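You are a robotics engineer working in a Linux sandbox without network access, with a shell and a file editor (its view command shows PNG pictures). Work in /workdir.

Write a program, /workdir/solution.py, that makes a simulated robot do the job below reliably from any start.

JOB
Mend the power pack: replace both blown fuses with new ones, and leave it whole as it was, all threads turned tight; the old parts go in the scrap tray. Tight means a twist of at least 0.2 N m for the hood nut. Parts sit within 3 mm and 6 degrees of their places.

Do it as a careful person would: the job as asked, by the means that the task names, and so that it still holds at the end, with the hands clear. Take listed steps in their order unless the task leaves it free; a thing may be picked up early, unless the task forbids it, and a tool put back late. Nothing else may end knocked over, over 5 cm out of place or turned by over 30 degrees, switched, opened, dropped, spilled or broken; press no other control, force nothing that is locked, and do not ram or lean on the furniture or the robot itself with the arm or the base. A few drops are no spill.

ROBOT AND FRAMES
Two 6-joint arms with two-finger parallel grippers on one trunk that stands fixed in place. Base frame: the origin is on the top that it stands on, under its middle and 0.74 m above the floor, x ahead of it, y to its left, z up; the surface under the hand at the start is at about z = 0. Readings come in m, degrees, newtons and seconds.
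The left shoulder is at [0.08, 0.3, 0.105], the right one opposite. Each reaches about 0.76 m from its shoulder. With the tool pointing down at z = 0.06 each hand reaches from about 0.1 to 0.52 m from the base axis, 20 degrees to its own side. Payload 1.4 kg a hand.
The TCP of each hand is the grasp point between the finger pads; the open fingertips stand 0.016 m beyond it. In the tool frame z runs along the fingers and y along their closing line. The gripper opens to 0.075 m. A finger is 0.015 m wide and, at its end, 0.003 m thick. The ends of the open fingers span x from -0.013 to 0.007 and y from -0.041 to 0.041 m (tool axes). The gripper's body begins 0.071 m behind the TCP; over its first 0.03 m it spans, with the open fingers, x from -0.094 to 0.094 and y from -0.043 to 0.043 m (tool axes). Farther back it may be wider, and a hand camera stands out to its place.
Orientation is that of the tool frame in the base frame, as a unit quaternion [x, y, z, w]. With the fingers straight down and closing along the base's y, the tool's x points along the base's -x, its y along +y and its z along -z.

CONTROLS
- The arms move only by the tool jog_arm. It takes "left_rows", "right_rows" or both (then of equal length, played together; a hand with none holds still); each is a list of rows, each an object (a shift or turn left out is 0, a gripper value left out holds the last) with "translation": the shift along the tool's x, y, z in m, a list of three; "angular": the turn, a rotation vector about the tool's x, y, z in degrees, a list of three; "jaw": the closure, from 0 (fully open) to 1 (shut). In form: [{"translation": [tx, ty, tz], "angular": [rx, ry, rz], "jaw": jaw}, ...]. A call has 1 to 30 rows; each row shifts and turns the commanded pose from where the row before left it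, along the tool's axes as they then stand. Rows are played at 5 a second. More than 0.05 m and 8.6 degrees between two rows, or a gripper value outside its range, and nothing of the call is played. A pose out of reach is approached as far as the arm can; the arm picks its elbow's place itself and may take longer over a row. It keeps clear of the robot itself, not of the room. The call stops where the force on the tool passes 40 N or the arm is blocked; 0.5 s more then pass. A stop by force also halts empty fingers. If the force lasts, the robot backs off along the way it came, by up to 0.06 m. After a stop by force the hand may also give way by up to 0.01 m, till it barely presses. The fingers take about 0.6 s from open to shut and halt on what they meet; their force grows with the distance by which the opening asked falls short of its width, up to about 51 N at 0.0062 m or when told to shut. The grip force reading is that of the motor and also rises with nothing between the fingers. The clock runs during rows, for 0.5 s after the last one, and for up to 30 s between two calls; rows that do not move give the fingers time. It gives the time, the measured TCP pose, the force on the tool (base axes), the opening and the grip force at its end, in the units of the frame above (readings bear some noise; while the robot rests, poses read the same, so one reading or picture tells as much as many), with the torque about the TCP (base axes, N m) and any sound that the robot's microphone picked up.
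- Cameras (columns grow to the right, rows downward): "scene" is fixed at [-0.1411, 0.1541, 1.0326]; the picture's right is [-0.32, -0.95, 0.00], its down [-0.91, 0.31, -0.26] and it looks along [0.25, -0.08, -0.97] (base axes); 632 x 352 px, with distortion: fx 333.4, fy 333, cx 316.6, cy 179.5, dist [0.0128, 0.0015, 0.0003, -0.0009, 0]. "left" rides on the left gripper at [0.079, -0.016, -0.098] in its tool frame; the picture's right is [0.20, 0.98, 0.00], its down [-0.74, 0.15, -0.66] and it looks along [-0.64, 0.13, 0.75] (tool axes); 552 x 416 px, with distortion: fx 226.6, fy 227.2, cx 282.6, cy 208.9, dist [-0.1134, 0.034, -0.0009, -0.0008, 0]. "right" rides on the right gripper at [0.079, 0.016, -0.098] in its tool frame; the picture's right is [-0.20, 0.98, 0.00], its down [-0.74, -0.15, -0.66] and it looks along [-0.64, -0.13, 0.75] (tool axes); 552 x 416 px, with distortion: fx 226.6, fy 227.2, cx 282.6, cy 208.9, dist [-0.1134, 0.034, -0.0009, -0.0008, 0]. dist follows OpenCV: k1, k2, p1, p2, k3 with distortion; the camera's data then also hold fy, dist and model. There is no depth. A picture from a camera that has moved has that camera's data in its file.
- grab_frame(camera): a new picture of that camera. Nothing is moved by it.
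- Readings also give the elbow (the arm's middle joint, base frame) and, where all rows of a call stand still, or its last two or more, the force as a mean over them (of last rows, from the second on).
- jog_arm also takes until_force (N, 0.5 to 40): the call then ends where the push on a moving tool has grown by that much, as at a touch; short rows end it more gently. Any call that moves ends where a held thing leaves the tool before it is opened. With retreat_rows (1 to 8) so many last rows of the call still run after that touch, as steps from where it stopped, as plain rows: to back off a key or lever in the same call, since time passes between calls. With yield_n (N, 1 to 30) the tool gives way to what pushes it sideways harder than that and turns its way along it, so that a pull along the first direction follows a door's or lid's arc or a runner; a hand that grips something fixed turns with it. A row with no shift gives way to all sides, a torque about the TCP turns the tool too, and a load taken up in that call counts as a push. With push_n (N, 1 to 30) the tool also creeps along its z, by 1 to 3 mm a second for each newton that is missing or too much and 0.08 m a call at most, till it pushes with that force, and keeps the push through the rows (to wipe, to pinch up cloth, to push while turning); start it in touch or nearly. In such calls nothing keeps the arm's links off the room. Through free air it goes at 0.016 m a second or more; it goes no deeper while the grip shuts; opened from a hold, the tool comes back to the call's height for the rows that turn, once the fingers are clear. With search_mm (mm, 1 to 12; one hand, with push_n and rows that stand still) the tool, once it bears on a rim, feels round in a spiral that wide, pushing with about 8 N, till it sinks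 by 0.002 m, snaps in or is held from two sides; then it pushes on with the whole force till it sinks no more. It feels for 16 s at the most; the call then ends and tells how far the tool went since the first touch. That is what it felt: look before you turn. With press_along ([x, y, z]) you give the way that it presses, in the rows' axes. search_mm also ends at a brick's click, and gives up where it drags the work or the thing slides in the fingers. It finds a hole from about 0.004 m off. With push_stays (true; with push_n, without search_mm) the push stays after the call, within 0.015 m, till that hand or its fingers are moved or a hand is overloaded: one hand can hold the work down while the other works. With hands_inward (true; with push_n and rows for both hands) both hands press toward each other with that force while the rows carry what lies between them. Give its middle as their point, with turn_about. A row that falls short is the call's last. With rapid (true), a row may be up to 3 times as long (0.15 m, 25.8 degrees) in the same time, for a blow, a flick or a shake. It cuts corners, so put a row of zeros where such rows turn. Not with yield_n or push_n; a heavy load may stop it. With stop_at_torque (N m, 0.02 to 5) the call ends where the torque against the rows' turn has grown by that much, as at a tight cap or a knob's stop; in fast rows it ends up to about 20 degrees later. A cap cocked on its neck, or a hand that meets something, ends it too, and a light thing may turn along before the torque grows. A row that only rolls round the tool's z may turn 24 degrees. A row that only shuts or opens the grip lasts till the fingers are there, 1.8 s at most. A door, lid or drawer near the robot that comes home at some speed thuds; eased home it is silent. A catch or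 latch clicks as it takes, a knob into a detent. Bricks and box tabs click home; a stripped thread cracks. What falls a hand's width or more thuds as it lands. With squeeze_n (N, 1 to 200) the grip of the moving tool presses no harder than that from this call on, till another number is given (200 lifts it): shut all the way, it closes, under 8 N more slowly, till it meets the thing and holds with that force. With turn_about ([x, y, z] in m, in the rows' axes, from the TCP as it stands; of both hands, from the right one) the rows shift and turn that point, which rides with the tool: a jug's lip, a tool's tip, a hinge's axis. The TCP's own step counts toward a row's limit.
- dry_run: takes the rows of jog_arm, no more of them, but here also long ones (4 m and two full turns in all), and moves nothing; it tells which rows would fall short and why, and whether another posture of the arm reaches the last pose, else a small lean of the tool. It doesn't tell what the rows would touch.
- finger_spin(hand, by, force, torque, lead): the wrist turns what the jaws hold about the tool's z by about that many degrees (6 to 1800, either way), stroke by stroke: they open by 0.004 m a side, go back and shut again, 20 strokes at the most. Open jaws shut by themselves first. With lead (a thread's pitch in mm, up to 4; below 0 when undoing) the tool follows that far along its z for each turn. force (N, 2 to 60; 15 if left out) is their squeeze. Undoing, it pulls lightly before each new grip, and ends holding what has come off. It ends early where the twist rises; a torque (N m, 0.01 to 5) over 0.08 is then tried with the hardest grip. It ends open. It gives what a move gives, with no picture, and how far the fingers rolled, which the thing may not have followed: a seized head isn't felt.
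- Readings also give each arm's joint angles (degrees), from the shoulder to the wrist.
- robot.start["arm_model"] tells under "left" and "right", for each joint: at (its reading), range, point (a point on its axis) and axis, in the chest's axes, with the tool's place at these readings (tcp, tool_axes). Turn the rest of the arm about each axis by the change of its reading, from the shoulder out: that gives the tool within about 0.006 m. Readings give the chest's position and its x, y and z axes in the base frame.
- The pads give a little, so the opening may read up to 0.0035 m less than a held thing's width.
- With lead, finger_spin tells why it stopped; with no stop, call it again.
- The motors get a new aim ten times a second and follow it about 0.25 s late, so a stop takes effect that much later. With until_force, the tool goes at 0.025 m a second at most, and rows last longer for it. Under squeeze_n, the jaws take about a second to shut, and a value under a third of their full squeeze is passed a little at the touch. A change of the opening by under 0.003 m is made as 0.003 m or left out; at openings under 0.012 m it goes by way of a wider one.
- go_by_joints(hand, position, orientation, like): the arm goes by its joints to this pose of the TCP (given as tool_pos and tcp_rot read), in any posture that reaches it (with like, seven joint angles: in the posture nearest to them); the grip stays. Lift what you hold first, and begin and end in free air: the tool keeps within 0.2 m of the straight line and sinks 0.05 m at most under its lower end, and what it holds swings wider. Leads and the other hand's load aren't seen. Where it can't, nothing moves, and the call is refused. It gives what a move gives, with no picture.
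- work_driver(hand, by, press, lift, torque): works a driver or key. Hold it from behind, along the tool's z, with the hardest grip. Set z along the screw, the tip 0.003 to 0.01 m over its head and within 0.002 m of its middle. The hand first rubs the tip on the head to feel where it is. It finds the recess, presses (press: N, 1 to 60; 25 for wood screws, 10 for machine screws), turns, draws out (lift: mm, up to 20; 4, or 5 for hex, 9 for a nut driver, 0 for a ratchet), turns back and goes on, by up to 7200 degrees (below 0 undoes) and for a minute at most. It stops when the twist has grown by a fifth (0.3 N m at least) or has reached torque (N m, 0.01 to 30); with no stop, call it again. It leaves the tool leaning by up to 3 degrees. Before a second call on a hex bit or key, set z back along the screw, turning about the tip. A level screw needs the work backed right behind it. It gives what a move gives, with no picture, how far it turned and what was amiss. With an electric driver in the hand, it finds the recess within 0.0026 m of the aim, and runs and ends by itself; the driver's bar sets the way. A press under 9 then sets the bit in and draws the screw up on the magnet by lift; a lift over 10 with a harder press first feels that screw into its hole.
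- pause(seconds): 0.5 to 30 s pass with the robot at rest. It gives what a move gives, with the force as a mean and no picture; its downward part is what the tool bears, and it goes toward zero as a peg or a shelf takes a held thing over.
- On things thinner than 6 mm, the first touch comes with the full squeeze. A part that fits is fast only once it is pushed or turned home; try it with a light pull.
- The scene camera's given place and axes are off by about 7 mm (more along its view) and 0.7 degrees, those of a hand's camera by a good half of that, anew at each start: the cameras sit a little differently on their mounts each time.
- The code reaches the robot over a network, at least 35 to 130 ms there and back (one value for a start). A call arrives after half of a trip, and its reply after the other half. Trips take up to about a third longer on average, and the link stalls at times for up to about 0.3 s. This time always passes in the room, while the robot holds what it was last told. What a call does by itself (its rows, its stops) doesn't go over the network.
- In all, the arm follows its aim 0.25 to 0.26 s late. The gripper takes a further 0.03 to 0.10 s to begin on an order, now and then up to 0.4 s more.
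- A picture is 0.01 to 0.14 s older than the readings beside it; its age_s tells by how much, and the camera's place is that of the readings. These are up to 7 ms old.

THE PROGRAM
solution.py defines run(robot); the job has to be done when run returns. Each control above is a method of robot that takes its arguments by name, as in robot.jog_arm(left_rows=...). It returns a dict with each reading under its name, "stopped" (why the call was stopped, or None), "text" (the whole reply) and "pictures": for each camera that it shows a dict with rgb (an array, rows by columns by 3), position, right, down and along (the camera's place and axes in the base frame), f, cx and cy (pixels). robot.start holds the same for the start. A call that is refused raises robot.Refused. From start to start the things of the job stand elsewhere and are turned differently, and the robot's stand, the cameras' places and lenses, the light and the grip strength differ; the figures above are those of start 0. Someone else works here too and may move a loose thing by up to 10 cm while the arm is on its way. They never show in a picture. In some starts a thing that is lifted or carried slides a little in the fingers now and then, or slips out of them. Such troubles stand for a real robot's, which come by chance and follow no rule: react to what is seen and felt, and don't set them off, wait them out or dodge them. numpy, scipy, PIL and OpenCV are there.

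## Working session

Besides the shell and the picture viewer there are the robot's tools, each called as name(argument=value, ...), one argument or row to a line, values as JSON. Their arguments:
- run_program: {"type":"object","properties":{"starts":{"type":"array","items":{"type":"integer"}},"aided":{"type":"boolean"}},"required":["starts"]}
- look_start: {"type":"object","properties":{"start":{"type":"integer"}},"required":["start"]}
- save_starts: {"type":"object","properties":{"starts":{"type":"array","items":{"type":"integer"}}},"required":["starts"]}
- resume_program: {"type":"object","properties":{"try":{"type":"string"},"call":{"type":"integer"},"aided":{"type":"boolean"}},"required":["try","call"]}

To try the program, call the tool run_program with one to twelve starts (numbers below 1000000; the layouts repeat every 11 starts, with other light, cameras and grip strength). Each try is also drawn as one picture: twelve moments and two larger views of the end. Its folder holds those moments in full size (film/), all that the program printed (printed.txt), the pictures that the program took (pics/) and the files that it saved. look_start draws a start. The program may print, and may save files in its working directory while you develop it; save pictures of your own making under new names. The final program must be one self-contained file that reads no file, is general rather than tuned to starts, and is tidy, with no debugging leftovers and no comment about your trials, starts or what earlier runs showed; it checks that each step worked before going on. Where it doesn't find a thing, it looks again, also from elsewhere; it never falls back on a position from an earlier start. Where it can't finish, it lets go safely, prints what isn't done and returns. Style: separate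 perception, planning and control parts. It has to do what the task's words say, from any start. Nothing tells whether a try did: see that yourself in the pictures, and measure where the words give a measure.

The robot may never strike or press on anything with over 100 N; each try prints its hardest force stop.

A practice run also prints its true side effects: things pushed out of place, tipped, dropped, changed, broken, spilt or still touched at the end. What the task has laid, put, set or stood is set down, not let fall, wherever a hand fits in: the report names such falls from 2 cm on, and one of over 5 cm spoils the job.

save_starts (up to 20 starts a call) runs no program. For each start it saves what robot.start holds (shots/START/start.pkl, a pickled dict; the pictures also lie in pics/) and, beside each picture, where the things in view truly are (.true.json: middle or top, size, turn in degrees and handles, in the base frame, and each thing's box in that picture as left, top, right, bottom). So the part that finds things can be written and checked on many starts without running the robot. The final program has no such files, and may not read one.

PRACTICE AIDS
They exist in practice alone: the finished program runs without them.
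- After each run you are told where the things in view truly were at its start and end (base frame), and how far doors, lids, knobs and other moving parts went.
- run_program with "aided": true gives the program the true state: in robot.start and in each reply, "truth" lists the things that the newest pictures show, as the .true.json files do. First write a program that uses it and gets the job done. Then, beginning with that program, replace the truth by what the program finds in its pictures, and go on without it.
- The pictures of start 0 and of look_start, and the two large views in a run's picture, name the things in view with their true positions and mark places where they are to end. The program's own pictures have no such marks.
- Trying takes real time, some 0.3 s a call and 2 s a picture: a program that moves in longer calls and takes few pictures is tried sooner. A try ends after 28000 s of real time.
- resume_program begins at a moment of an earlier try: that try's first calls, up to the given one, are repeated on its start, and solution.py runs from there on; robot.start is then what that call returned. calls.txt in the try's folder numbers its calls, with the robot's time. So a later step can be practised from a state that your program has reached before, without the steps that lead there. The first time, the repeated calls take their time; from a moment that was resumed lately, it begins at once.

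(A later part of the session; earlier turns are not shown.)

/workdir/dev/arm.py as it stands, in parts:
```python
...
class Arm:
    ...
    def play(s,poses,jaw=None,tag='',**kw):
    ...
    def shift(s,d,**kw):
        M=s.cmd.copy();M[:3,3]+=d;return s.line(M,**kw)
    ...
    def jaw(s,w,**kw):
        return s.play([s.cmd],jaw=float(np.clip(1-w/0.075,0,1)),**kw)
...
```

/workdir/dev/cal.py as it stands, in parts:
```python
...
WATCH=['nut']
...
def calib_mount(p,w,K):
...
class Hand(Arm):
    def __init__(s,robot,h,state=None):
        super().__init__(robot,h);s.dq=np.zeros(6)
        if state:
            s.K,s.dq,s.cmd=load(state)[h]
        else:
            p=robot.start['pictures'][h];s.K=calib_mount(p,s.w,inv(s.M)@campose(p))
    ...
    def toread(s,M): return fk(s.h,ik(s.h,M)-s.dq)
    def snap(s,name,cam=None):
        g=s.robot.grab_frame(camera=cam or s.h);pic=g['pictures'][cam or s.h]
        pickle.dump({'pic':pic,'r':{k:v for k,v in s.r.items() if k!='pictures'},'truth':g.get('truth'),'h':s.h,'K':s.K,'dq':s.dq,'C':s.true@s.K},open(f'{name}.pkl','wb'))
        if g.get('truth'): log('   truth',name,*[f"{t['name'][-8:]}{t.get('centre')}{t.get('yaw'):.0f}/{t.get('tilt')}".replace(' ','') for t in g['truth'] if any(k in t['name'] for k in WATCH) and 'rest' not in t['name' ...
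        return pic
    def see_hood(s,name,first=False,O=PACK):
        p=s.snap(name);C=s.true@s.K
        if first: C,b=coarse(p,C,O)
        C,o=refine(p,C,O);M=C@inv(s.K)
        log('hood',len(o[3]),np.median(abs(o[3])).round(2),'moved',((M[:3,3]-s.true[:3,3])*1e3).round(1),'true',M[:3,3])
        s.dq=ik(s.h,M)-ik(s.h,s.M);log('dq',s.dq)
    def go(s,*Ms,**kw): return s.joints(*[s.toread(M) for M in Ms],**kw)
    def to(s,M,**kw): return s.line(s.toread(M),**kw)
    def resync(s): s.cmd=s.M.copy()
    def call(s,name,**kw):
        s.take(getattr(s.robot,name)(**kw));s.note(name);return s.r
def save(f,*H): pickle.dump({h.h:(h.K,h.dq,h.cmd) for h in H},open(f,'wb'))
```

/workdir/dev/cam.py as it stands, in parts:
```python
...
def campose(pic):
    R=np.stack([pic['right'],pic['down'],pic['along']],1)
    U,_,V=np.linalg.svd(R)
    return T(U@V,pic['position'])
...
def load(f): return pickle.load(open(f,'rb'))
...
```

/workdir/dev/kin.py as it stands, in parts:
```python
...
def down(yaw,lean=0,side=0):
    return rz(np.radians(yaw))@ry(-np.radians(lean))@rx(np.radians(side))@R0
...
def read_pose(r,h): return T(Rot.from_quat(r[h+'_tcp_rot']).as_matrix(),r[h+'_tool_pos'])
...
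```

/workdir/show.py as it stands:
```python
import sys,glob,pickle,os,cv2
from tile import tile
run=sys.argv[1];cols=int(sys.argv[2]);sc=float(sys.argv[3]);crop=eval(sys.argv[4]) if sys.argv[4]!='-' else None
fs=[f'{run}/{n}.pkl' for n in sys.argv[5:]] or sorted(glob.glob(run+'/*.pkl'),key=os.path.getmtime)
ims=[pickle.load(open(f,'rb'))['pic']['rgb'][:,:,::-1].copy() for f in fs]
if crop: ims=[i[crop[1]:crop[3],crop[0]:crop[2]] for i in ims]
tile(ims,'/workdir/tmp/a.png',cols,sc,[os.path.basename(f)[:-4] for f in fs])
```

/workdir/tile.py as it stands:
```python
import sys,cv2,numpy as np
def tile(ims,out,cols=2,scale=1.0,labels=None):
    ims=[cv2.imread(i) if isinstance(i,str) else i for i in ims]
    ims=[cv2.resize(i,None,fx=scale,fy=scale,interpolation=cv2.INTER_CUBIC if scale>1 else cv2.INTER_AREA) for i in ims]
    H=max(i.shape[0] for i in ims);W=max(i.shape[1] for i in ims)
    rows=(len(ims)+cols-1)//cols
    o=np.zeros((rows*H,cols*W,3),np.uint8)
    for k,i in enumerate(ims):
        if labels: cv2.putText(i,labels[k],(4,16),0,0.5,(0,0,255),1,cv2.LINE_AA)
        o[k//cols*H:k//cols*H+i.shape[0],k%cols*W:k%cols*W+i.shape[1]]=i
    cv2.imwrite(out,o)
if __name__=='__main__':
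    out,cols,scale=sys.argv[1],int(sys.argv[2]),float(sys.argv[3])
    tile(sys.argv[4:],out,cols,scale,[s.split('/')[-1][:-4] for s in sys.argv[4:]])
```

```bash
cd /workdir; cat > solution.py <<'EOF'
import sys; sys.path.insert(0,'/workdir/dev')
from cal import *
import cal
cal.WATCH[:]=['nut','chassis','hood']
def mk(robot,h,start):
    H=Hand.__new__(Hand);Arm.__init__(H,robot,h);s=load(f'/workdir/shots/{start}/start.pkl');p=s['pictures'][h]
    H.dq=np.zeros(6);H.K=calib_mount(p,s[h+'_grip_width'],inv(read_pose(s,h))@campose(p));return H
def run(robot):
    L=Hand(robot,'left','/workdir/runs/010_start6/s2.p');L.resync()
    R=mk(robot,'right',6)
    L.shift([0,0,0.02])
    L.go(T(down(-80),[0.135,0.03,0.15]),T(down(-80),[0.26,0.04,0.13]))
    L.to(T(down(-80),[0.26,0.04,0.03]));L.snap('n0')
    L.shift([0,0,-0.02],until_force=3,step=0.004);L.snap('n1');L.resync()
    L.jaw(0.045);L.shift([0,0,0.12]);L.snap('n2')
    L.go(T(down(-30),[0.22,0.27,0.15]))
    R.to(T(down(0),[0.25,-0.3,0.16]))
    R.go(T(down(80),[0.135,-0.125,0.15]),jaw=1-0.045/0.075)
    R.see_hood('r0',True)
    R.to(T(down(80),[0.135,-0.132,0.13]));R.see_hood('r1')
    c=np.array([0.135,-0.132,0.109]);pitch=0.001
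    R.to(T(down(80),c));R.see_hood('r2')
    y0=80;A,B=-50,180
    for k in range(14):
        R.resync()
        R.play([R.toread(T(down(y),c)) for y in np.linspace(y0,A,12)[1:]],jaw=1-0.040/0.075,rapid=True)
        R.jaw(0,squeeze_n=30)
        R.play([R.toread(T(down(y),c+[0,0,pitch*(y-A)/360])) for y in np.linspace(A,B,14)[1:]],rapid=True);y0=B
        c=c+[0,0,pitch*(B-A)/360]
        if k>=8:
            R.snap(f'b{k}')
            z0=R.M[2,3]
            R.shift([0,0,0.005],tag='pull')
            if R.M[2,3]-z0>0.003: break
            R.shift([0,0,-0.005])
        R.jaw(0.04)
    R.shift([0,0,0.03]);R.snap('up')
    R.go(T(down(80),[0.135,-0.14,0.15]),T(down(60),[0.25,-0.17,0.13]))
    R.to(T(down(60),[0.25,-0.17,0.03]));R.snap('m0')
    R.shift([0,0,-0.02],until_force=3,step=0.004);R.snap('m1');R.resync()
    R.jaw(0.045);R.shift([0,0,0.13]);R.snap('m2')
    R.go(T(down(90),[0.135,-0.06,0.15]));R.see_hood('h0',True)
    R.to(T(down(90),[0.135,-0.06,0.125]));R.see_hood('h1')
    save('s3.p',L,R)
EOF
```

```text
(no output)
```

resume_program(
  try="010_start6",
  call=84,
  aided=true,
)

```text
start 6: the program ran to its end; ended at 312 s after 105 calls; force stops 0; side effects: none; picture: runs/011_start6/film.png
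truly, at the start (base frame, m): power pack hood middle [0.135, -0.06, 0.082], turned -90.0 degrees; new fuse middle [0.0, 0.2, 0.005], turned 114.0 degrees; new fuse middle [0.1, 0.066, 0.005], turned 141.0 degrees; hood nut middle [0.135, 0.012, 0.097], turned -90.0 degrees; scrap tray top [0.19, 0.155, 0.004], turned -90.0 degrees; scrap tray middle [0.19, 0.155, 0.011], turned -90.0 degrees; power pack leaflet middle [0.454, -0.019, 0.133], turned -76.0 degrees; nail brush middle [0.46, 0.62, 0.137], turned -10.0 degrees; power pack chassis middle [0.135, -0.06, 0.051], turned -90.0 degrees; fuse rest middle [0.065, 0.145, 0.011], turned -90.0 degrees; cross screwdriver middle [0.62, 0.64, 0.135], turned -70.0 degrees
truly, at the end (base frame, m): power pack hood middle [0.135, -0.06, 0.082], turned -90.0 degrees; new fuse middle [0.0, 0.2, 0.005], turned 114.0 degrees; new fuse middle [0.1, 0.066, 0.005], turned 141.0 degrees; hood nut middle [0.259, 0.043, 0.007], turned -8.0 degrees; hood nut middle [0.135, -0.133, 0.103], turned -117.0 degrees; scrap tray top [0.19, 0.155, 0.004], turned -90.0 degrees; power pack chassis middle [0.135, -0.06, 0.051], turned -90.0 degrees; scrap tray middle [0.19, 0.155, 0.011], turned -90.0 degrees; fuse rest middle [0.065, 0.145, 0.011], turned -90.0 degrees; power pack leaflet middle [0.454, -0.019, 0.133], turned -76.0 degrees; nail brush middle [0.46, 0.62, 0.137], turned -10.0 degrees
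```

```bash
cd /workdir; cat runs/011_start6/log.txt | sed 's/packhood[^ ]* //; s/chassis[^ ]*//' | cut -c1-230 | awk 'NR<32 || NR>56'; python3 show.py runs/011_start6 4 0.7 -
```

```text
mount [ 3.456   2.9856 -4.502  -0.0507 -0.2848  0.2203] 0.10144220392689372
[149.8]  l p [0.1362 0.0183 0.1548] cmd-p [ 1.3 -0.5 -0.6] [0.1 0.  0.1] q [ 66.4   1.7  96.1  83.   89.7 108. ] F [-1.   4.  -2.6] T [-0.06, 0.03, -0.04] w 0.0245 29.1  
[154.4]  l p [0.2646 0.0441 0.1329] cmd-p [1.6 1.4 0.9] [ 0.6 -0.3 -0.2] q [ 54.5  21.4  77.2  81.8  89.1 -28.6] F [-3.4  4.  -2. ] T [-0.02, -0.02, 0.04] w 0.0245 29.1  
[156.2]  l p [0.2649 0.04   0.0356] cmd-p [ 2.2  4.3 -2. ] [ 0.8 -0.1 -0. ] q [ 54.9  24.   95.9  60.2  89.1 -28.4] F [ 2.3 -2.9  0.1] T [0.06, 0.01, 0.04] w 0.0245 28.9  
   truth n0 ackhood[0.135,-0.06,0.082]-90/0 hoodnut[0.26,0.042,0.02]-8/1 hoodnut[0.135,-0.132,0.097]-90/0 
[157.9]  l p [0.264  0.0416 0.023 ] cmd-p [ 3.1  2.7 -9.4] [ 0.6 -0.3 -0. ] q [ 54.9  24.7  97.9  57.8  89.1 -28.4] F [-0.7  0.8  0.3] T [0.04, 0.01, 0.02] w 0.0245 28.2 stopped in row 5 (left hand): the force on the tool changed 
   truth n1 ackhood[0.135,-0.06,0.082]-90/0 hoodnut[0.259,0.044,0.008]-8/1 hoodnut[0.135,-0.132,0.097]-90/0 
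[158.9]  l p [0.2638 0.0414 0.023 ] cmd-p [0.2 0.2 0. ] [-0.1  0.1  0. ] q [ 55.   24.7  97.9  57.8  89.1 -28.3] F [0.  0.3 0.7] T [-0.01, 0.03, 0.0] w 0.0455 0.0  
[160.7]  l p [0.2658 0.0415 0.1428] cmd-p [-1.8  0.1  0.2] [0.1 0.1 0.3] q [ 54.7  22.1  74.   84.1  89.1 -28.9] F [ 2.  -0.6  0. ] T [0.0, -0.02, -0.03] w 0.0455 0.0  
   truth n2 ackhood[0.135,-0.06,0.082]-90/0 hoodnut[0.259,0.043,0.007]-8/0 hoodnut[0.135,-0.132,0.097]-90/0 
[163.1]  l p [0.2227 0.2745 0.1535] cmd-p [-2.8  1.   1.2] [0.1 0.4 0.5] q [ 13.8 -13.9 110.3  83.9  89.7 -20. ] F [ 1.4 -1.1  1.3] T [0.03, 0.03, 0.08] w 0.0455 0.0  
[165.3]  r p [ 0.2518 -0.2994  0.1601] cmd-p [-1.8 -0.6 -0.1] [-0.  -0.1  0. ] q [  0.1  -7.3 103.5  83.9  90.    0.1] F [1.8 0.  2. ] T [0.0, -0.01, 0.02] w 0.0751 0.0  
[168.1]  r p [ 0.1352 -0.126   0.1501] cmd-p [-0.2  1.  -0.1] [ 0.1 -0.2  0.3] q [ 69.   -8.3 106.7  81.8  89.8 -10.7] F [ 0.9 -2.  -1.4] T [-0.05, 0.01, 0.01] w 0.045 0.1  
   truth r0 ackhood[0.135,-0.06,0.082]-90/0 hoodnut[0.259,0.043,0.007]-8/0 hoodnut[0.135,-0.132,0.097]-90/0 
hood 241 0.11 moved [ 2.8 -6.2 -2.5] true [ 0.138  -0.1322  0.1476]
dq [-0.7983  0.8582  0.2823  1.0405  0.5277 -0.987 ]
[169.4]  r p [ 0.1329 -0.1265  0.1324] cmd-p [-0.6  1.   0.4] [0.2 0.3 0.1] q [ 69.4 -10.8 112.3  76.4  89.8 -10.4] F [1.2 1.5 0.9] T [-0.03, -0.02, 0.02] w 0.045 0.0  
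   truth r1 ackhood[0.135,-0.06,0.082]-90/0 hoodnut[0.259,0.043,0.007]-8/0 hoodnut[0.135,-0.132,0.097]-90/0 
hood 209 0.13 moved [ 0.5 -0.3  0.1] true [ 0.1361 -0.1333  0.1298]
dq [-1.0514  0.9702  0.1849  1.1833  0.3254 -1.412 ]
[170.5]  r p [ 0.1321 -0.1257  0.1124] cmd-p [-0.2  0.9 -0.7] [ 0.2  0.1 -0.3] q [ 69.7 -10.8 116.9  71.7  89.8 -10.2] F [1.9 1.5 0.3] T [-0.02, 0.02, 0.02] w 0.045 0.0  
   truth r2 ackhood[0.135,-0.06,0.082]-90/0 hoodnut[0.259,0.043,0.007]-8/0 hoodnut[0.135,-0.132,0.097]-90/0 
hood 174 0.14 moved [ 0.7  0.1 -0.3] true [ 0.1358 -0.1328  0.1095]
dq [-1.2041  1.0561  0.1844  1.0975  0.3308 -1.4882]
[173.5]  r p [ 0.1347 -0.1232  0.1129] cmd-p [-0.  -1.7  0.5] [-0.2  0.1  0.3] q [ 53.9 -23.9 126.4  75.   89.6 104.5] F [1.7 0.7 2.2] T [0.0, 0.02, 0.08] w 0.04 0.1  
[174.9]  r p [ 0.1339 -0.1251  0.112 ] cmd-p [0.8 0.2 1.4] [-0.1 -0.3  0.4] q [ 53.7 -24.  126.6  75.2  89.5 104.3] F [0.9 0.6 0.3] T [-0.12, 0.13, 0.03] w 0.0247 28.7  
[178.0]  r p [ 0.1315 -0.1245  0.1137] cmd-p [-0.1 -1.8 -0.3] [-0.4  0.1  0.5] q [ 80.9 -23.4 125.7  75.   89.7 -98.3] F [ 0.8 -0.2  0.3] T [0.0, 0.1, -0.07] w 0.0245 28.8  
[179.0]  r p [ 0.1317 -0.1247  0.1137] cmd-p [-0.3 -1.6 -0.3] [-0.3  0.1  0.3] q [ 80.8 -23.4 125.7  75.1  89.8 -98.6] F [-0.4  1.2  0.1] T [-0.01, -0.05, -0.02] w 0.0394 0.0  
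[181.8]  r p [ 0.1344 -0.1248  0.1139] cmd-p [ 0.2 -0.1  0.1] [ 0.2 -0.1 -0.1] q [ 53.8 -23.8 126.1  75.6  89.7 104. ] F [1.5 1.1 1.5] T [0.0, -0.01, 0.05] w 0.0394 0.1  
[183.0]  r p [ 0.1341 -0.126   0.1134] cmd-p [0.5 1.1 0.6] [0.1 0.1 0.1] q [ 53.7 -24.2 126.4  75.6  89.8 104.1] F [-0.5 -1.7  0.3] T [0.09, -0.09, -0.02] w 0.0247 29.0  
[186.1]  r p [ 0.1319 -0.1249  0.1153] cmd-p [-0.5 -1.4 -1.2] [-0.5 -0.1  0.5] q [ 80.6 -23.7 125.6  75.3  89.6 -98.6] F [-0.6  1.2  2. ] T [0.17, 0.04, -0.02] w 0.0247 29.9  
[240.3]  r p [ 0.136  -0.1264  0.1174] cmd-p [-1.4  1.4  1.1] [ 0.7  0.2 -0.2] q [ 53.5 -23.6 125.   76.7  90.2 103.6] F [2.7 0.9 1.2] T [0.07, 0.01, 0.03] w 0.04 0.1  
[241.7]  r p [ 0.1357 -0.1272  0.1178] cmd-p [-1.1  2.2  0.7] [ 0.5  0.1 -0.1] q [ 53.3 -23.8 125.1  76.8  90.1 103.5] F [0.2 1.1 1.7] T [-0.08, 0.05, 0.02] w 0.0248 28.9  
[244.8]  r p [ 0.1303 -0.1248  0.1194] cmd-p [ 1.  -1.6 -0.9] [-0.4 -0.3  0.1] q [ 80.8 -23.5 124.4  76.5  89.3 -98.8] F [0.2 2.2 3.1] T [-0.15, 0.07, -0.06] w 0.0248 29.1  
   truth b8 ackhood[0.135,-0.06,0.082]-90/0 hoodnut[0.259,0.043,0.007]-8/0 hoodnut[0.135,-0.132,0.103]175/0 
[245.7] pull r p [ 0.1304 -0.1255  0.1195] cmd-p [ 0.9 -0.9  4. ] [-0.  -0.4  0.1] q [ 80.7 -23.4 124.3  76.8  89.3 -98.9] F [ 0.6  0.3 -3.1] T [0.07, 0.02, -0.02] w 0.0248 29.8  
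[246.4]  r p [ 0.1303 -0.1249  0.1194] cmd-p [ 1.  -1.5 -0.9] [-0.3 -0.4  0.1] q [ 80.7 -23.5 124.4  76.6  89.3 -99. ] F [-0.3  1.5  2.6] T [-0.05, 0.02, -0.01] w 0.0248 29.7  
[247.4]  r p [ 0.1309 -0.1286  0.1172] cmd-p [0.4 2.2 1.3] [ 0.6 -0.3 -0.1] q [ 80.6 -23.6 124.9  76.9  89.6 -99.1] F [-0.5  0.9 -0.6] T [0.02, 0.04, 0.01] w 0.0398 0.1  
[250.3]  r p [ 0.1356 -0.125   0.1199] cmd-p [-1.  -0.  -0.7] [ 0.   0.5 -0.2] q [ 53.8 -24.  124.7  76.7  90.1 103.8] F [ 0.3 -0.4 -1.3] T [0.01, 0.01, 0.05] w 0.0398 0.0  
[251.7]  r p [ 0.1347 -0.1261  0.1201] cmd-p [-0.1  1.1 -0.9] [ 0.3  0.1 -0.1] q [ 53.6 -24.  124.7  77.1  89.9 103.8] F [-0.5 -1.1  0.2] T [0.04, -0.04, -0.01] w 0.0247 29.7  
[254.8]  r p [ 0.1323 -0.1247  0.1218] cmd-p [-1.  -1.7 -2.6] [-0.5  0.3  0.1] q [ 80.8 -23.7 124.1  76.7  89.9 -98.8] F [-0.6 -0.5  1. ] T [0.01, 0.02, -0.01] w 0.0245 29.3  
   truth b9 ackhood[0.135,-0.06,0.082]-90/0 hoodnut[0.259,0.043,0.007]-8/0 hoodnut[0.135,-0.132,0.103]45/1 
[255.7] pull r p [ 0.1321 -0.1258  0.1233] cmd-p [-0.8 -0.6  0.9] [-0.2  0.3  0.1] q [ 80.7 -23.6 123.6  77.4  89.9 -99. ] F [-0.7 -1.2 -2.2] T [0.05, 0.01, -0.02] w 0.0245 29.6  
[256.4]  r p [ 0.1317 -0.1251  0.1215] cmd-p [-0.4 -1.3 -2.3] [-0.3  0.3 -0. ] q [ 81.  -23.6 124.1  76.9  89.9 -98.9] F [1.  3.1 2.7] T [-0.06, 0.05, 0.04] w 0.0245 29.7  
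[257.4]  r p [ 0.1324 -0.126   0.1212] cmd-p [-1.1 -0.4 -2. ] [-0.2  0.3 -0. ] q [ 80.8 -23.6 124.1  76.9  90.  -99. ] F [-0.4  0.8  0.7] T [0.01, -0.01, 0.04] w 0.0394 0.0  
[260.3]  r p [ 0.1342 -0.1263  0.1174] cmd-p [0.4 1.3 2.4] [0.5 0.3 0.3] q [ 54.  -24.1 125.3  76.7  90.1 104.5] F [-1.1 -1.8 -2. ] T [0.04, -0.03, 0.05] w 0.0394 0.0  
[261.6]  r p [ 0.1341 -0.126   0.1174] cmd-p [0.5 1.  2.4] [ 0.3  0.2 -0.2] q [ 54.  -24.  125.2  76.6  90.1 104.1] F [1.4 0.2 2. ] T [0.07, -0.02, 0.05] w 0.0248 29.8  
[264.8]  r p [ 0.1311 -0.1251  0.119 ] cmd-p [ 0.2 -1.3  0.8] [-0.4  0.2  0.1] q [ 81.  -23.8 124.8  76.2  89.8 -98.7] F [0.7 0.6 1.5] T [0.03, 0.03, -0.03] w 0.0248 29.1  
   truth b10 ackhood[0.135,-0.06,0.082]-90/0 hoodnut[0.259,0.043,0.007]-8/0 hoodnut[0.135,-0.132,0.103]-87/1 
[265.7] pull r p [ 0.1311 -0.1257  0.121 ] cmd-p [ 0.2 -0.7  3.8] [-0.2  0.2  0.1] q [ 81.  -23.6 124.1  77.   89.8 -98.7] F [ 1.2  0.1 -0.2] T [-0.02, 0.05, 0.01] w 0.0248 29.7  
[266.4]  r p [ 0.131 -0.125  0.119] cmd-p [ 0.3 -1.4  0.8] [-0.4  0.3  0.1] q [ 81.2 -23.6 124.7  76.2  89.9 -98.6] F [2.  0.6 2. ] T [-0.09, 0.03, 0.01] w 0.0248 30.1  
[267.4]  r p [ 0.1309 -0.1263  0.1179] cmd-p [ 0.4 -0.1  1.9] [-0.3  0.2 -0. ] q [ 81.  -23.8 125.   76.2  89.8 -98.7] F [0.3 0.4 0.9] T [0.04, 0.01, 0.0] w 0.04 0.0  
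[270.2]  r p [ 0.135  -0.1256  0.1207] cmd-p [-0.4  0.5 -0.3] [0.5 0.1 0.3] q [ 53.9 -23.8 124.4  77.4  90.1 104.5] F [2.1 1.1 1.1] T [0.05, 0.0, 0.0] w 0.04 0.0  
[271.6]  r p [ 0.1348 -0.1262  0.1206] cmd-p [-0.2  1.1 -0.2] [0.4 0.1 0.3] q [ 53.6 -23.9 124.5  77.4  90.  104.2] F [-0.4  0.9  0.4] T [-0.05, 0.02, 0.01] w 0.0248 26.9  
[274.7]  r p [ 0.1316 -0.1251  0.122 ] cmd-p [-0.3 -1.3 -1.6] [-0.3 -0.   0.3] q [ 80.7 -23.6 123.9  76.9  89.6 -98.7] F [0.1 1.9 2.5] T [-0.01, 0.05, -0.07] w 0.0248 27.9  
   truth b11 ackhood[0.135,-0.06,0.082]-90/0 hoodnut[0.259,0.043,0.007]-8/0 hoodnut[0.135,-0.132,0.103]143/1 
[275.6] pull r p [ 0.1319 -0.1263  0.1242] cmd-p [-0.6 -0.1  1.2] [-0.   0.1  0.3] q [ 80.6 -23.5 123.4  77.7  89.7 -98.8] F [-0.2  0.9 -1.7] T [-0.02, -0.03, 0.0] w 0.0248 27.3  
[276.4]  r p [ 0.1315 -0.1255  0.1222] cmd-p [-0.2 -0.9 -1.8] [-0.3  0.1  0.2] q [ 80.8 -23.5 123.9  77.1  89.7 -98.7] F [0.8 0.4 0.5] T [0.03, -0.03, -0.01] w 0.0248 27.5  
[277.3]  r p [ 0.1318 -0.127   0.1215] cmd-p [-0.5  0.6 -1.1] [ 0.3 -0.2  0.2] q [ 80.5 -23.4 123.9  77.5  89.6 -98.9] F [-0.2 -0.2 -0.3] T [0.01, -0.03, -0.02] w 0.0398 0.0  
[280.1]  r p [ 0.1347 -0.1254  0.1201] cmd-p [-0.1  0.3  1. ] [-0.   0.1 -0.1] q [ 53.7 -24.  124.8  76.9  89.8 103.9] F [0.7 2.3 2.1] T [0.02, -0.05, 0.05] w 0.0398 0.0  
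[281.7]  r p [ 0.1342 -0.1255  0.12  ] cmd-p [0.4 0.4 1.1] [ 0.3 -0.  -0.1] q [ 53.8 -23.9 124.7  77.1  89.8 104. ] F [ 0.5 -0.5 -0.1] T [0.01, 0.01, 0.07] w 0.0247 30.1  
[284.8]  r p [ 0.1318 -0.1247  0.121 ] cmd-p [-0.5 -1.7  0.1] [-0.3  0.3  0.3] q [ 80.9 -23.4 124.1  76.8  89.9 -98.5] F [-0.2  1.3  2. ] T [0.03, 0.01, -0.08] w 0.0247 30.0  
   truth b12 ackhood[0.135,-0.06,0.082]-90/0 hoodnut[0.259,0.043,0.007]-8/0 hoodnut[0.135,-0.132,0.103]13/1 
[285.7] pull r p [ 0.1317 -0.1257  0.1239] cmd-p [-0.4 -0.7  2.2] [0.1 0.3 0.3] q [ 81.  -23.4 123.5  77.5  90.  -98.4] F [-0.1 -2.5 -1.9] T [0.06, 0.02, 0.02] w 0.0247 29.8  
[286.4]  r p [ 0.1321 -0.1252  0.1212] cmd-p [-0.8 -1.2 -0.1] [-0.3  0.4 -0. ] q [ 81.  -23.7 124.2  76.7  90.1 -98.8] F [0.6 1.9 1.1] T [-0.01, 0.02, -0.05] w 0.0247 30.0  
[287.4]  r p [ 0.1317 -0.1258  0.1207] cmd-p [-0.4 -0.6  0.4] [-0.   0.4 -0. ] q [ 80.9 -23.5 124.2  76.9  90.  -98.8] F [ 0.1 -0.4  0.7] T [0.03, -0.04, -0.02] w 0.0396 0.0  
[290.2]  r p [ 0.1333 -0.1264  0.1213] cmd-p [1.2 1.3 0.4] [ 0.2 -0.2 -0.1] q [ 53.6 -24.  124.5  77.5  89.6 103.9] F [ 2.1  0.4 -0.1] T [0.08, 0.0, 0.07] w 0.0396 0.0  
[291.6]  r p [ 0.1338 -0.1262  0.121 ] cmd-p [0.7 1.1 0.7] [ 0.3 -0.3  0. ] q [ 53.5 -23.8 124.4  77.5  89.6 103.8] F [1.7 0.5 0.5] T [0.0, 0.04, 0.03] w 0.0248 29.2  
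[294.7]  r p [ 0.1319 -0.1254  0.1223] cmd-p [-0.6 -1.  -0.6] [-0.   0.1  0.2] q [ 80.6 -23.4 123.8  77.2  89.7 -99. ] F [ 0.3 -0.5  0. ] T [0.04, 0.02, -0.04] w 0.0248 29.3  
   truth b13 ackhood[0.135,-0.06,0.082]-90/0 hoodnut[0.259,0.043,0.007]-8/0 hoodnut[0.135,-0.133,0.103]-117/0 
[295.6] pull r p [ 0.1323 -0.1259  0.1243] cmd-p [-1.  -0.5  2.4] [-0.4  0.1  0.2] q [ 80.4 -23.7 123.4  77.6  89.6 -99. ] F [-0.3 -1.7 -1.9] T [0.01, 0.0, -0.04] w 0.0248 29.7  
[296.4]  r p [ 0.1319 -0.1253  0.1222] cmd-p [-0.6 -1.1 -0.5] [-0.5  0.1  0.2] q [ 80.7 -23.7 124.   77.   89.7 -98.9] F [1.  0.5 2.4] T [-0.02, 0.05, -0.02] w 0.0248 29.1  
[297.3]  r p [ 0.1318 -0.126   0.1221] cmd-p [-0.5 -0.4 -0.4] [-0.3 -0.   0.2] q [ 80.5 -23.7 123.9  77.1  89.6 -99. ] F [0.5 0.5 0.3] T [0.01, -0.05, -0.06] w 0.04 0.1  
[298.3]  r p [ 0.1313 -0.1307  0.151 ] cmd-p [0.  4.3 0.7] [ 0.5 -0.2  0.2] q [ 80.4 -23.2 117.   84.4  89.6 -99. ] F [-0.9 -1.3 -1.7] T [0.04, -0.02, -0.03] w 0.04 0.0  
   truth up ackhood[0.135,-0.06,0.082]-90/0 hoodnut[0.259,0.043,0.007]-8/0 hoodnut[0.135,-0.133,0.103]-117/0 
[302.4]  r p [ 0.2475 -0.1656  0.132 ] cmd-p [1.9 4.  1.8] [ 0.6 -0.7  0.1] q [ 39.2  -1.5 104.2  75.7  89.7 -20.4] F [-2.3 -0.9 -1.1] T [0.02, -0.01, -0.05] w 0.04 0.0  
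[304.1]  r p [ 0.2488 -0.1639  0.0334] cmd-p [2.3 3.7 0.4] [ 0.3 -0.2  0.1] q [ 39.4   2.4 123.2  52.4  89.8 -20.3] F [0.  1.  1.1] T [-0.05, 0.03, 0.02] w 0.04 0.2  
   truth m0 ackhood[0.135,-0.06,0.082]-90/0 hoodnut[0.259,0.043,0.007]-8/0 hoodnut[0.135,-0.133,0.103]-117/0 
[306.1]  r p [ 0.2497 -0.1644  0.0177] cmd-p [ 1.4  4.2 -3.9] [ 0.4 -0.4  0.1] q [ 39.2   4.2 125.3  48.7  89.8 -20.4] F [-1.1 -0.8  0.1] T [0.0, 0.03, -0.01] w 0.04 0.2 stopped in row 5 (right hand): the force on the tool changed
   truth m1 ackhood[0.135,-0.06,0.082]-90/0 hoodnut[0.259,0.043,0.007]-8/0 hoodnut[0.135,-0.133,0.103]-117/0 
[306.9]  r p [ 0.2498 -0.1646  0.0176] cmd-p [-0.1  0.2  0.1] [ 0.   0.  -0.2] q [ 39.1   4.2 125.3  48.7  89.8 -20.5] F [-1.4 -0.5  0.7] T [-0.03, -0.02, -0.03] w 0.0448 0.0  
[308.9]  r p [ 0.2494 -0.1648  0.1446] cmd-p [0.3 0.4 3.1] [ 0.3 -0.2 -0. ] q [ 39.2  -0.9 100.8  78.7  89.8 -20.5] F [-0.8 -0.6 -1.5] T [0.0, 0.03, 0.03] w 0.0448 0.1  
   truth m2 ackhood[0.135,-0.06,0.082]-90/0 hoodnut[0.259,0.043,0.007]-8/0 hoodnut[0.135,-0.133,0.103]-117/0 
[310.5]  r p [ 0.1265 -0.0531  0.1543] cmd-p [ 2.4 -0.8 -0.1] [-0.2 -0.1 -0.1] q [ 76.8   3.6  93.8  80.   89.5 -13.1] F [0.8 2.6 0.5] T [-0.01, -0.01, 0.0] w 0.0448 0.0  
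   truth h0 ackhood[0.135,-0.06,0.082]-90/0 hoodnut[0.259,0.043,0.007]-8/0 hoodnut[0.135,-0.133,0.103]-117/0 
hood 281 0.09 moved [-2.7 -0.1 -0.2] true [ 0.13   -0.0592  0.1499]
dq [-0.692   1.01    0.3012  1.1677  0.3256 -1.051 ]
[312.1]  r p [ 0.1304 -0.053   0.1296] cmd-p [ 1.4 -0.3 -0.2] [-0.1 -0.1 -0. ] q [ 76.1   3.6  99.5  74.4  89.5 -13.6] F [1.2 2.7 0.6] T [-0.05, 0.04, 0.0] w 0.0448 0.0  
   truth h1 ackhood[0.135,-0.06,0.082]-90/0 hoodnut[0.259,0.043,0.007]-8/0 hoodnut[0.135,-0.133,0.103]-117/0 
hood 246 0.1 moved [-0.5  0.  -0.4] true [ 0.1331 -0.0597  0.1248]
dq [-0.5368  1.0582  0.3561  1.1454  0.4013 -0.9968]
```

View /workdir/tmp/a.png

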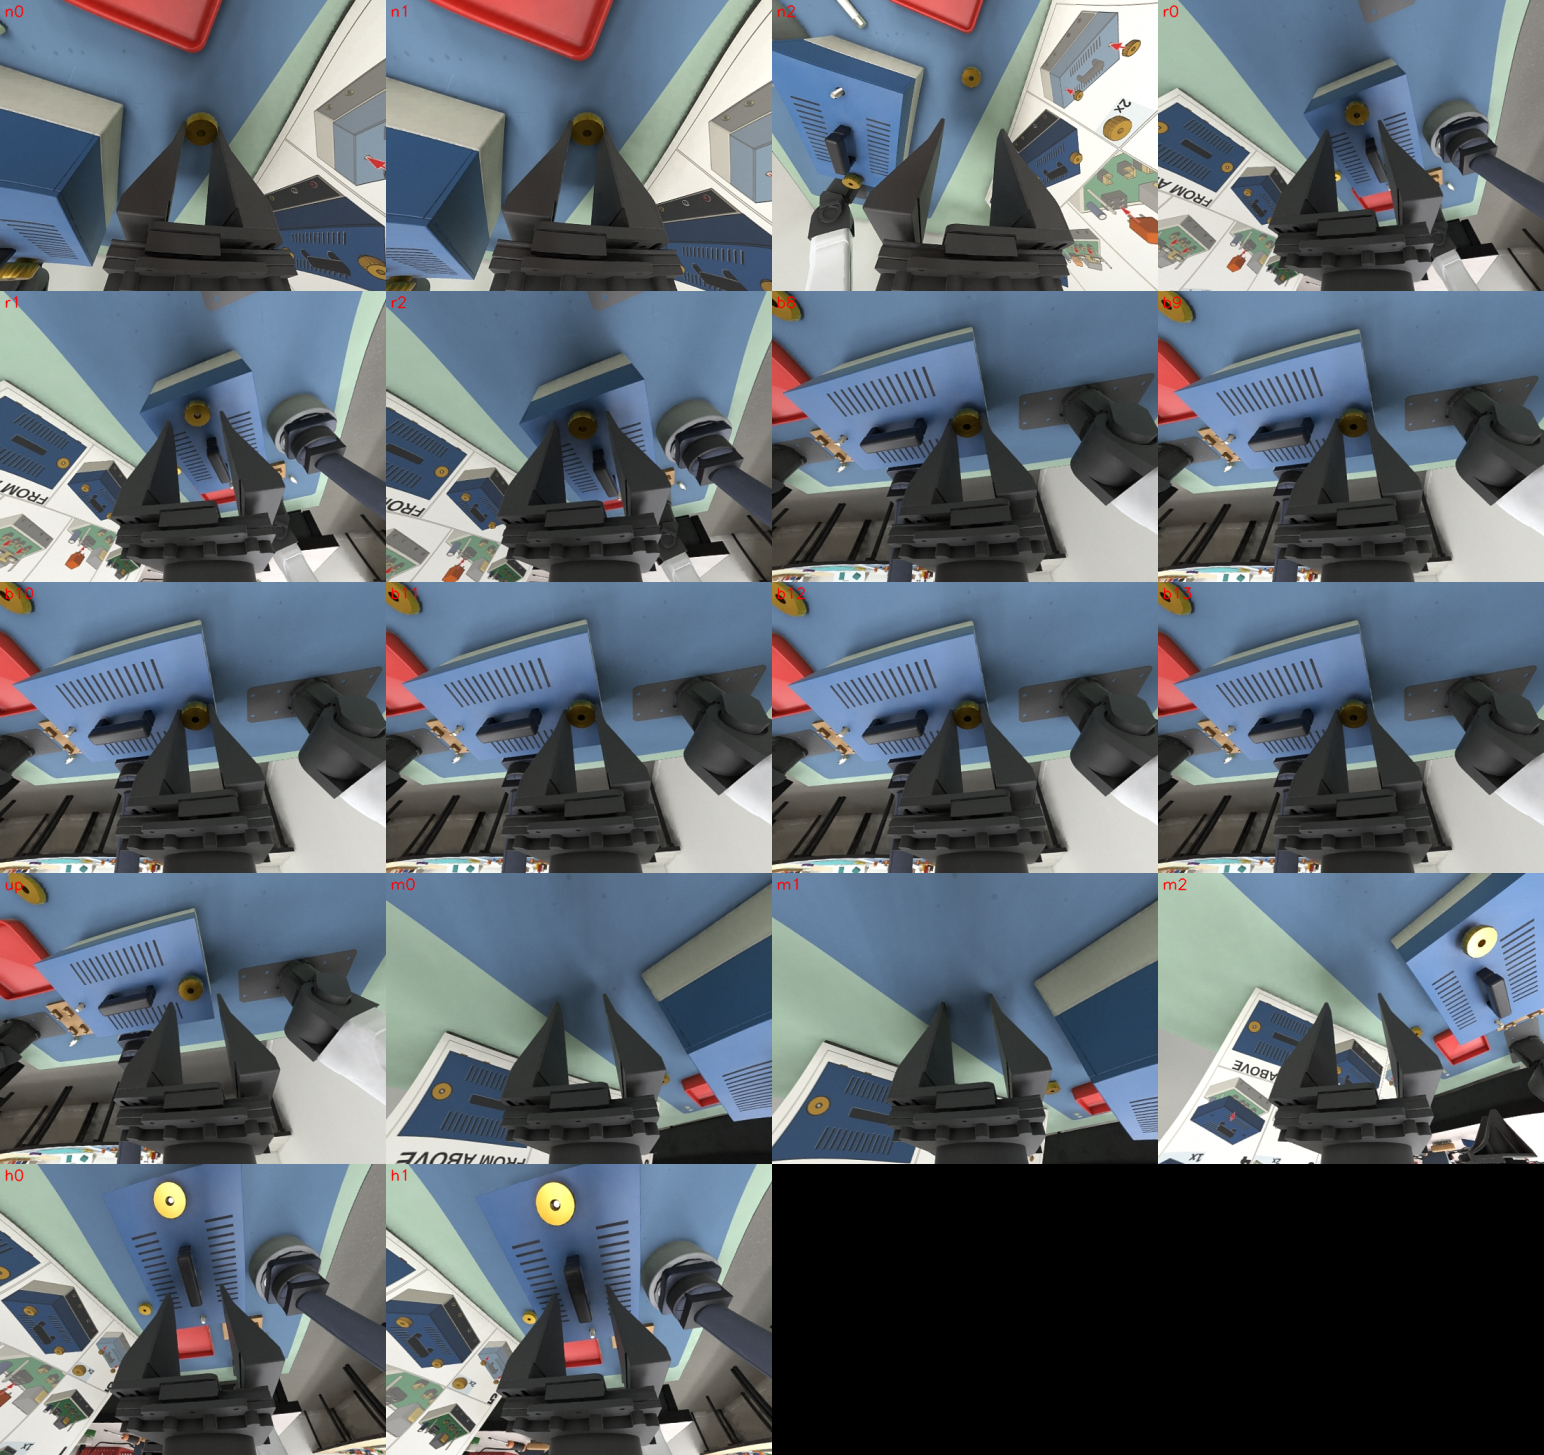

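```bash
cd /workdir; tail -2 runs/011_start6/calls.txt; cat > solution.py <<'EOF'
import sys; sys.path.insert(0,'/workdir/dev')
from cal import *
import cal
cal.WATCH[:]=['nut','chassis','hood','fuse']
def run(robot):
    L=Hand(robot,'left','/workdir/runs/011_start6/s3.p');L.resync()
    R=Hand(robot,'right','/workdir/runs/011_start6/s3.p');R.resync()
    R.to(T(down(90),[0.135,-0.06,0.15]))
    R.to(T(down(80),[0.135,-0.132,0.14]));R.see_hood('r1')
    R.to(T(down(80),[0.135,-0.132,0.115]));R.jaw(0,squeeze_n=30)
    R.shift([0,0,0.03]);R.snap('up')
    R.go(T(down(60),[0.25,-0.17,0.13]))
    R.to(T(down(60),[0.25,-0.17,0.03]))
    R.shift([0,0,-0.02],until_force=3,step=0.004);R.resync()
    R.jaw(0.035);R.shift([0,0,0.13])
    R.go(T(down(90),[0.135,-0.06,0.145]));R.see_hood('h0',True)
    R.to(T(down(90),[0.135,-0.06,0.125]));R.see_hood('h1')
    R.to(T(down(90),[0.135,-0.06,0.113]));R.see_hood('h2')
    R.jaw(0,squeeze_n=200);R.see_hood('h3')
    for k in range(3):
        R.shift([0,0,0.021],step=0.007);R.snap(f'u{k}')
    R.call('pause',seconds=1)
    R.snap('sc','scene')
    save('s4.p',L,R)
EOF
```

```text
188 312.1 s jog_arm
189 312.2 s grab_frame
```

resume_program(
  try="011_start6",
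  call=189,
  aided=true,
)

```text
start 6: the program ran to its end; ended at 337 s after 28 calls; force stops 0; side effects: pp hood is still touched; picture: runs/012_start6/film.png
truly, at the start (base frame, m): power pack hood middle [0.135, -0.06, 0.082], turned -90.0 degrees; new fuse middle [0.0, 0.2, 0.005], turned 114.0 degrees; new fuse middle [0.1, 0.066, 0.005], turned 141.0 degrees; hood nut middle [0.135, 0.012, 0.097], turned -90.0 degrees; scrap tray top [0.19, 0.155, 0.004], turned -90.0 degrees; scrap tray middle [0.19, 0.155, 0.011], turned -90.0 degrees; power pack leaflet middle [0.454, -0.019, 0.133], turned -76.0 degrees; nail brush middle [0.46, 0.62, 0.137], turned -10.0 degrees; power pack chassis middle [0.135, -0.06, 0.051], turned -90.0 degrees; fuse rest middle [0.065, 0.145, 0.011], turned -90.0 degrees; cross screwdriver middle [0.62, 0.64, 0.135], turned -70.0 degrees
truly, at the end (base frame, m): power pack hood middle [0.136, -0.057, 0.143], turned -90.0 degrees; orange relay middle [0.169, -0.09, 0.067], turned -90.0 degrees; new fuse middle [0.0, 0.2, 0.005], turned 114.0 degrees; new fuse middle [0.1, 0.066, 0.005], turned 141.0 degrees; hood nut middle [0.258, 0.044, 0.007], turned -5.0 degrees; hood nut middle [0.255, -0.169, 0.007], turned -135.0 degrees; blown fuse middle [0.107, -0.031, 0.061], turned -90.0 degrees; scrap tray top [0.19, 0.155, 0.004], turned -90.0 degrees; power pack chassis middle [0.135, -0.06, 0.051], turned -90.0 degrees; scrap tray middle [0.19, 0.155, 0.011], turned -90.0 degrees; fuse rest middle [0.065, 0.145, 0.011], turned -90.0 degrees; power pack leaflet middle [0.454, -0.019, 0.133], turned -76.0 degrees
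```

```bash
cd /workdir; cat runs/012_start6/log.txt | sed 's/chassis[^ ]*//; s/newfuse[^ ]*//g' | cut -c1-250; python3 show.py runs/012_start6 3 1 - up h2 h3 u0 u2 sc; tail -1 runs/012_start6/calls.txt
```

```text
[313.0]  r p [ 0.1321 -0.0546  0.1528] cmd-p [0.1 0.7 2. ] [-0.   0.1 -0. ] q [ 75.7   3.6  94.1  79.7  89.7 -13.9] F [-1.1 -0.8 -1.2] T [0.02, -0.01, 0.0] w 0.0448 0.1  
[314.4]  r p [ 0.1332 -0.1251  0.1422] cmd-p [ 0.3 -0.5  1.4] [ 0.   0.2 -0.5] q [ 69.5 -10.8 110.   78.2  89.8 -10.5] F [-0.6  1.1  0.2] T [0.05, 0.04, 0.0] w 0.0448 0.0  
   truth r1 ackhood[0.135,-0.06,0.082]-90/0   hoodnut[0.258,0.044,0.007]-5/0 hoodnut[0.135,-0.133,0.103]-116/0 
hood 220 0.13 moved [0.4 1.  0.8] true [ 0.1351 -0.1306  0.1394]
dq [-0.6214  1.1247  0.0925  1.1498  0.288  -1.0952]
[315.5]  r p [ 0.1348 -0.1256  0.1159] cmd-p [-1.5 -0.5  1.9] [ 0.   0.1 -0.1] q [ 69.  -10.8 116.   72.4  89.7 -10.6] F [-0.4  0.8  0.9] T [-0.04, -0.01, -0.02] w 0.0448 0.1  
[317.1]  r p [ 0.133  -0.1257  0.1155] cmd-p [ 0.3 -0.4  2.3] [ 0.  -0.7 -0.1] q [ 69.  -10.7 116.1  72.5  89.1 -10.6] F [-0.6  0.  -0.8] T [0.04, 0.06, -0.01] w 0.0245 29.6  
[318.1]  r p [ 0.1328 -0.1257  0.143 ] cmd-p [ 0.5 -0.4  4.8] [-0.1 -0.3 -0.2] q [ 69.2 -10.7 109.8  78.6  89.4 -10.5] F [ 0.8 -0.9 -1.3] T [0.03, 0.01, 0.07] w 0.0245 29.1  
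   truth up ackhood[0.135,-0.06,0.082]-90/0   hoodnut[0.258,0.044,0.007]-5/0 hoodnut[0.136,-0.132,0.13]-115/0 
[319.5]  r p [ 0.2502 -0.1654  0.1294] cmd-p [0.8 1.5 4.3] [-0.  -0.  -0.1] q [ 38.9  -1.8 105.   74.4  89.7 -20.7] F [-2.5 -1.2 -2.2] T [0.07, 0.0, 0.01] w 0.0245 29.5  
[321.3]  r p [ 0.2535 -0.1618  0.0322] cmd-p [-0.9 -0.8  1.5] [-0.1  0.1 -0.1] q [ 39.    3.1 122.7  51.8  89.7 -20.6] F [-1.9 -1.1  0.2] T [-0.02, -0.01, -0.01] w 0.0245 29.9  
[323.0]  r p [ 0.2532 -0.1627  0.018 ] cmd-p [-0.6  0.1 -4.3] [ 0.  -0.1 -0.1] q [ 39.    4.5 124.8  48.5  89.7 -20.7] F [-1.6 -0.2  0.3] T [-0.01, 0.02, 0.03] w 0.0245 29.8 stopped in row 5 (right hand): the force on the tool changed by as much as w
[324.0]  r p [ 0.2533 -0.1627  0.0179] cmd-p [-0.1  0.   0.1] [0. 0. 0.] q [ 39.    4.5 124.8  48.5  89.7 -20.8] F [-0.4  0.1  0.4] T [-0.02, 0.01, 0.0] w 0.0355 0.1  
[325.9]  r p [ 0.2533 -0.1624  0.1457] cmd-p [-0.1 -0.3  2.3] [ 0.1 -0.2 -0.1] q [ 39.   -0.4 100.   78.5  89.7 -20.8] F [ 0.5 -0.3 -1.2] T [0.02, -0.05, 0.03] w 0.0355 0.0  
[327.5]  r p [ 0.1308 -0.0541  0.1499] cmd-p [ 1.  -0.7 -0.8] [-0.3  0.1  0.2] q [ 76.1   3.5  94.9  78.9  89.8 -13.4] F [-0.4 -3.8 -1.7] T [0.04, 0.04, 0.04] w 0.0355 0.1  
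   truth h0 ackhood[0.135,-0.06,0.082]-90/0   hoodnut[0.258,0.044,0.007]-5/0 hoodnut[0.255,-0.169,0.007]-135/0 
hood 284 0.08 moved [-0.1 -0.8 -0.2] true [ 0.1339 -0.0601  0.1456]
dq [-0.6477  1.0121  0.2662  1.1643  0.268  -1.1199]
[329.1]  r p [ 0.1303 -0.0534  0.1313] cmd-p [ 1.7 -0.1 -2. ] [-0.2 -0.   0.2] q [ 76.2   3.5  99.2  74.8  89.7 -13.2] F [0.3 0.9 1.7] T [-0.02, 0.01, 0.02] w 0.0355 0.0  
   truth h1 ackhood[0.135,-0.06,0.082]-90/0   hoodnut[0.258,0.044,0.007]-5/0 hoodnut[0.255,-0.169,0.007]-135/0 
hood 260 0.1 moved [ 0.4 -0.4  0.2] true [ 0.1337 -0.0602  0.1272]
dq [-0.7055  0.9925  0.2489  1.2379  0.3751 -1.0686]
[330.0]  r p [ 0.1304 -0.0532  0.119 ] cmd-p [ 1.3  0.3 -1.9] [-0.3  0.1  0.3] q [ 76.1   3.4 102.   71.9  89.7 -13.3] F [0.3 1.  1. ] T [-0.01, 0.06, -0.01] w 0.0355 0.0  
   truth h2 ackhood[0.135,-0.06,0.082]-90/0   hoodnut[0.258,0.044,0.007]-5/0 hoodnut[0.255,-0.169,0.007]-135/0 
hood 246 0.1 moved [ 0.   0.1 -0.2] true [ 0.1338 -0.0602  0.1147]
dq [-0.6586  1.0796  0.215   1.2658  0.4461 -1.1135]
[331.3]  r p [ 0.1307 -0.0533  0.1188] cmd-p [ 1.   0.4 -1.7] [-0.2  0.2  0.3] q [ 76.1   3.5 102.   71.9  89.8 -13.3] F [-0.5 -1.2  0.1] T [-0.11, -0.07, 0.01] w 0.0137 50.8  
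   truth h3 ackhood[0.134,-0.06,0.082]-90/0   hoodnut[0.258,0.044,0.007]-5/0 hoodnut[0.255,-0.169,0.007]-135/0 
hood 285 0.08 moved [0.9 0.1 0. ] true [ 0.135  -0.0602  0.1145]
dq [-0.7626  1.125   0.1535  1.2466  0.5453 -1.1729]
[332.6]  r p [ 0.1315 -0.0519  0.1359] cmd-p [ 0.2 -1.   2.2] [0.1 0.1 0.3] q [ 76.    4.   97.6  75.9  89.8 -13.4] F [-0.6 -5.  -4.1] T [0.05, -0.05, 0.01] w 0.0137 50.7  
   truth u0 ackhood[0.135,-0.057,0.099]-90/0   hoodnut[0.258,0.044,0.007]-5/0 hoodnut[0.255,-0.169,0.007]-135/0 
[333.9]  r p [ 0.1327 -0.0516  0.1573] cmd-p [-1.  -1.3  1.8] [-0.   0.2  0.3] q [ 75.8   4.4  92.3  80.8  89.8 -13.6] F [-0.8 -3.4 -2.8] T [0.05, 0.0, 0.0] w 0.0137 50.9  
   truth u1 ackhood[0.136,-0.057,0.12]-90/0   hoodnut[0.258,0.044,0.007]-5/0 hoodnut[0.255,-0.169,0.007]-135/0 
[335.1]  r p [ 0.132  -0.0517  0.1787] cmd-p [-0.3 -1.2  1.4] [-0.   0.2 -0. ] q [ 76.    5.2  86.5  85.8  89.8 -13.7] F [ 0.  -1.8 -3.8] T [0.04, -0.02, 0.02] w 0.0137 51.0  
   truth u2 ackhood[0.136,-0.057,0.142]-90/0   hoodnut[0.258,0.044,0.007]-5/0 hoodnut[0.255,-0.169,0.007]-135/0 
[336.8] pause r p [ 0.1322 -0.0516  0.1795] cmd-p [-0.5 -1.3  0.6] [-0.2  0.2 -0. ] q [ 76.    5.2  86.3  85.9  89.8 -13.7] F [ 0.4 -1.2 -1.3] T [0.01, -0.01, -0.01] w 0.0137 51.3  
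   truth sc ackhood[0.136,-0.057,0.143]-90/0   hoodnut[0.258,0.044,0.007]-5/0 hoodnut[0.255,-0.169,0.007]-135/0 ownfuse[0.107,-0.031,0.061]-90/0 
217 336.9 s grab_frame
```

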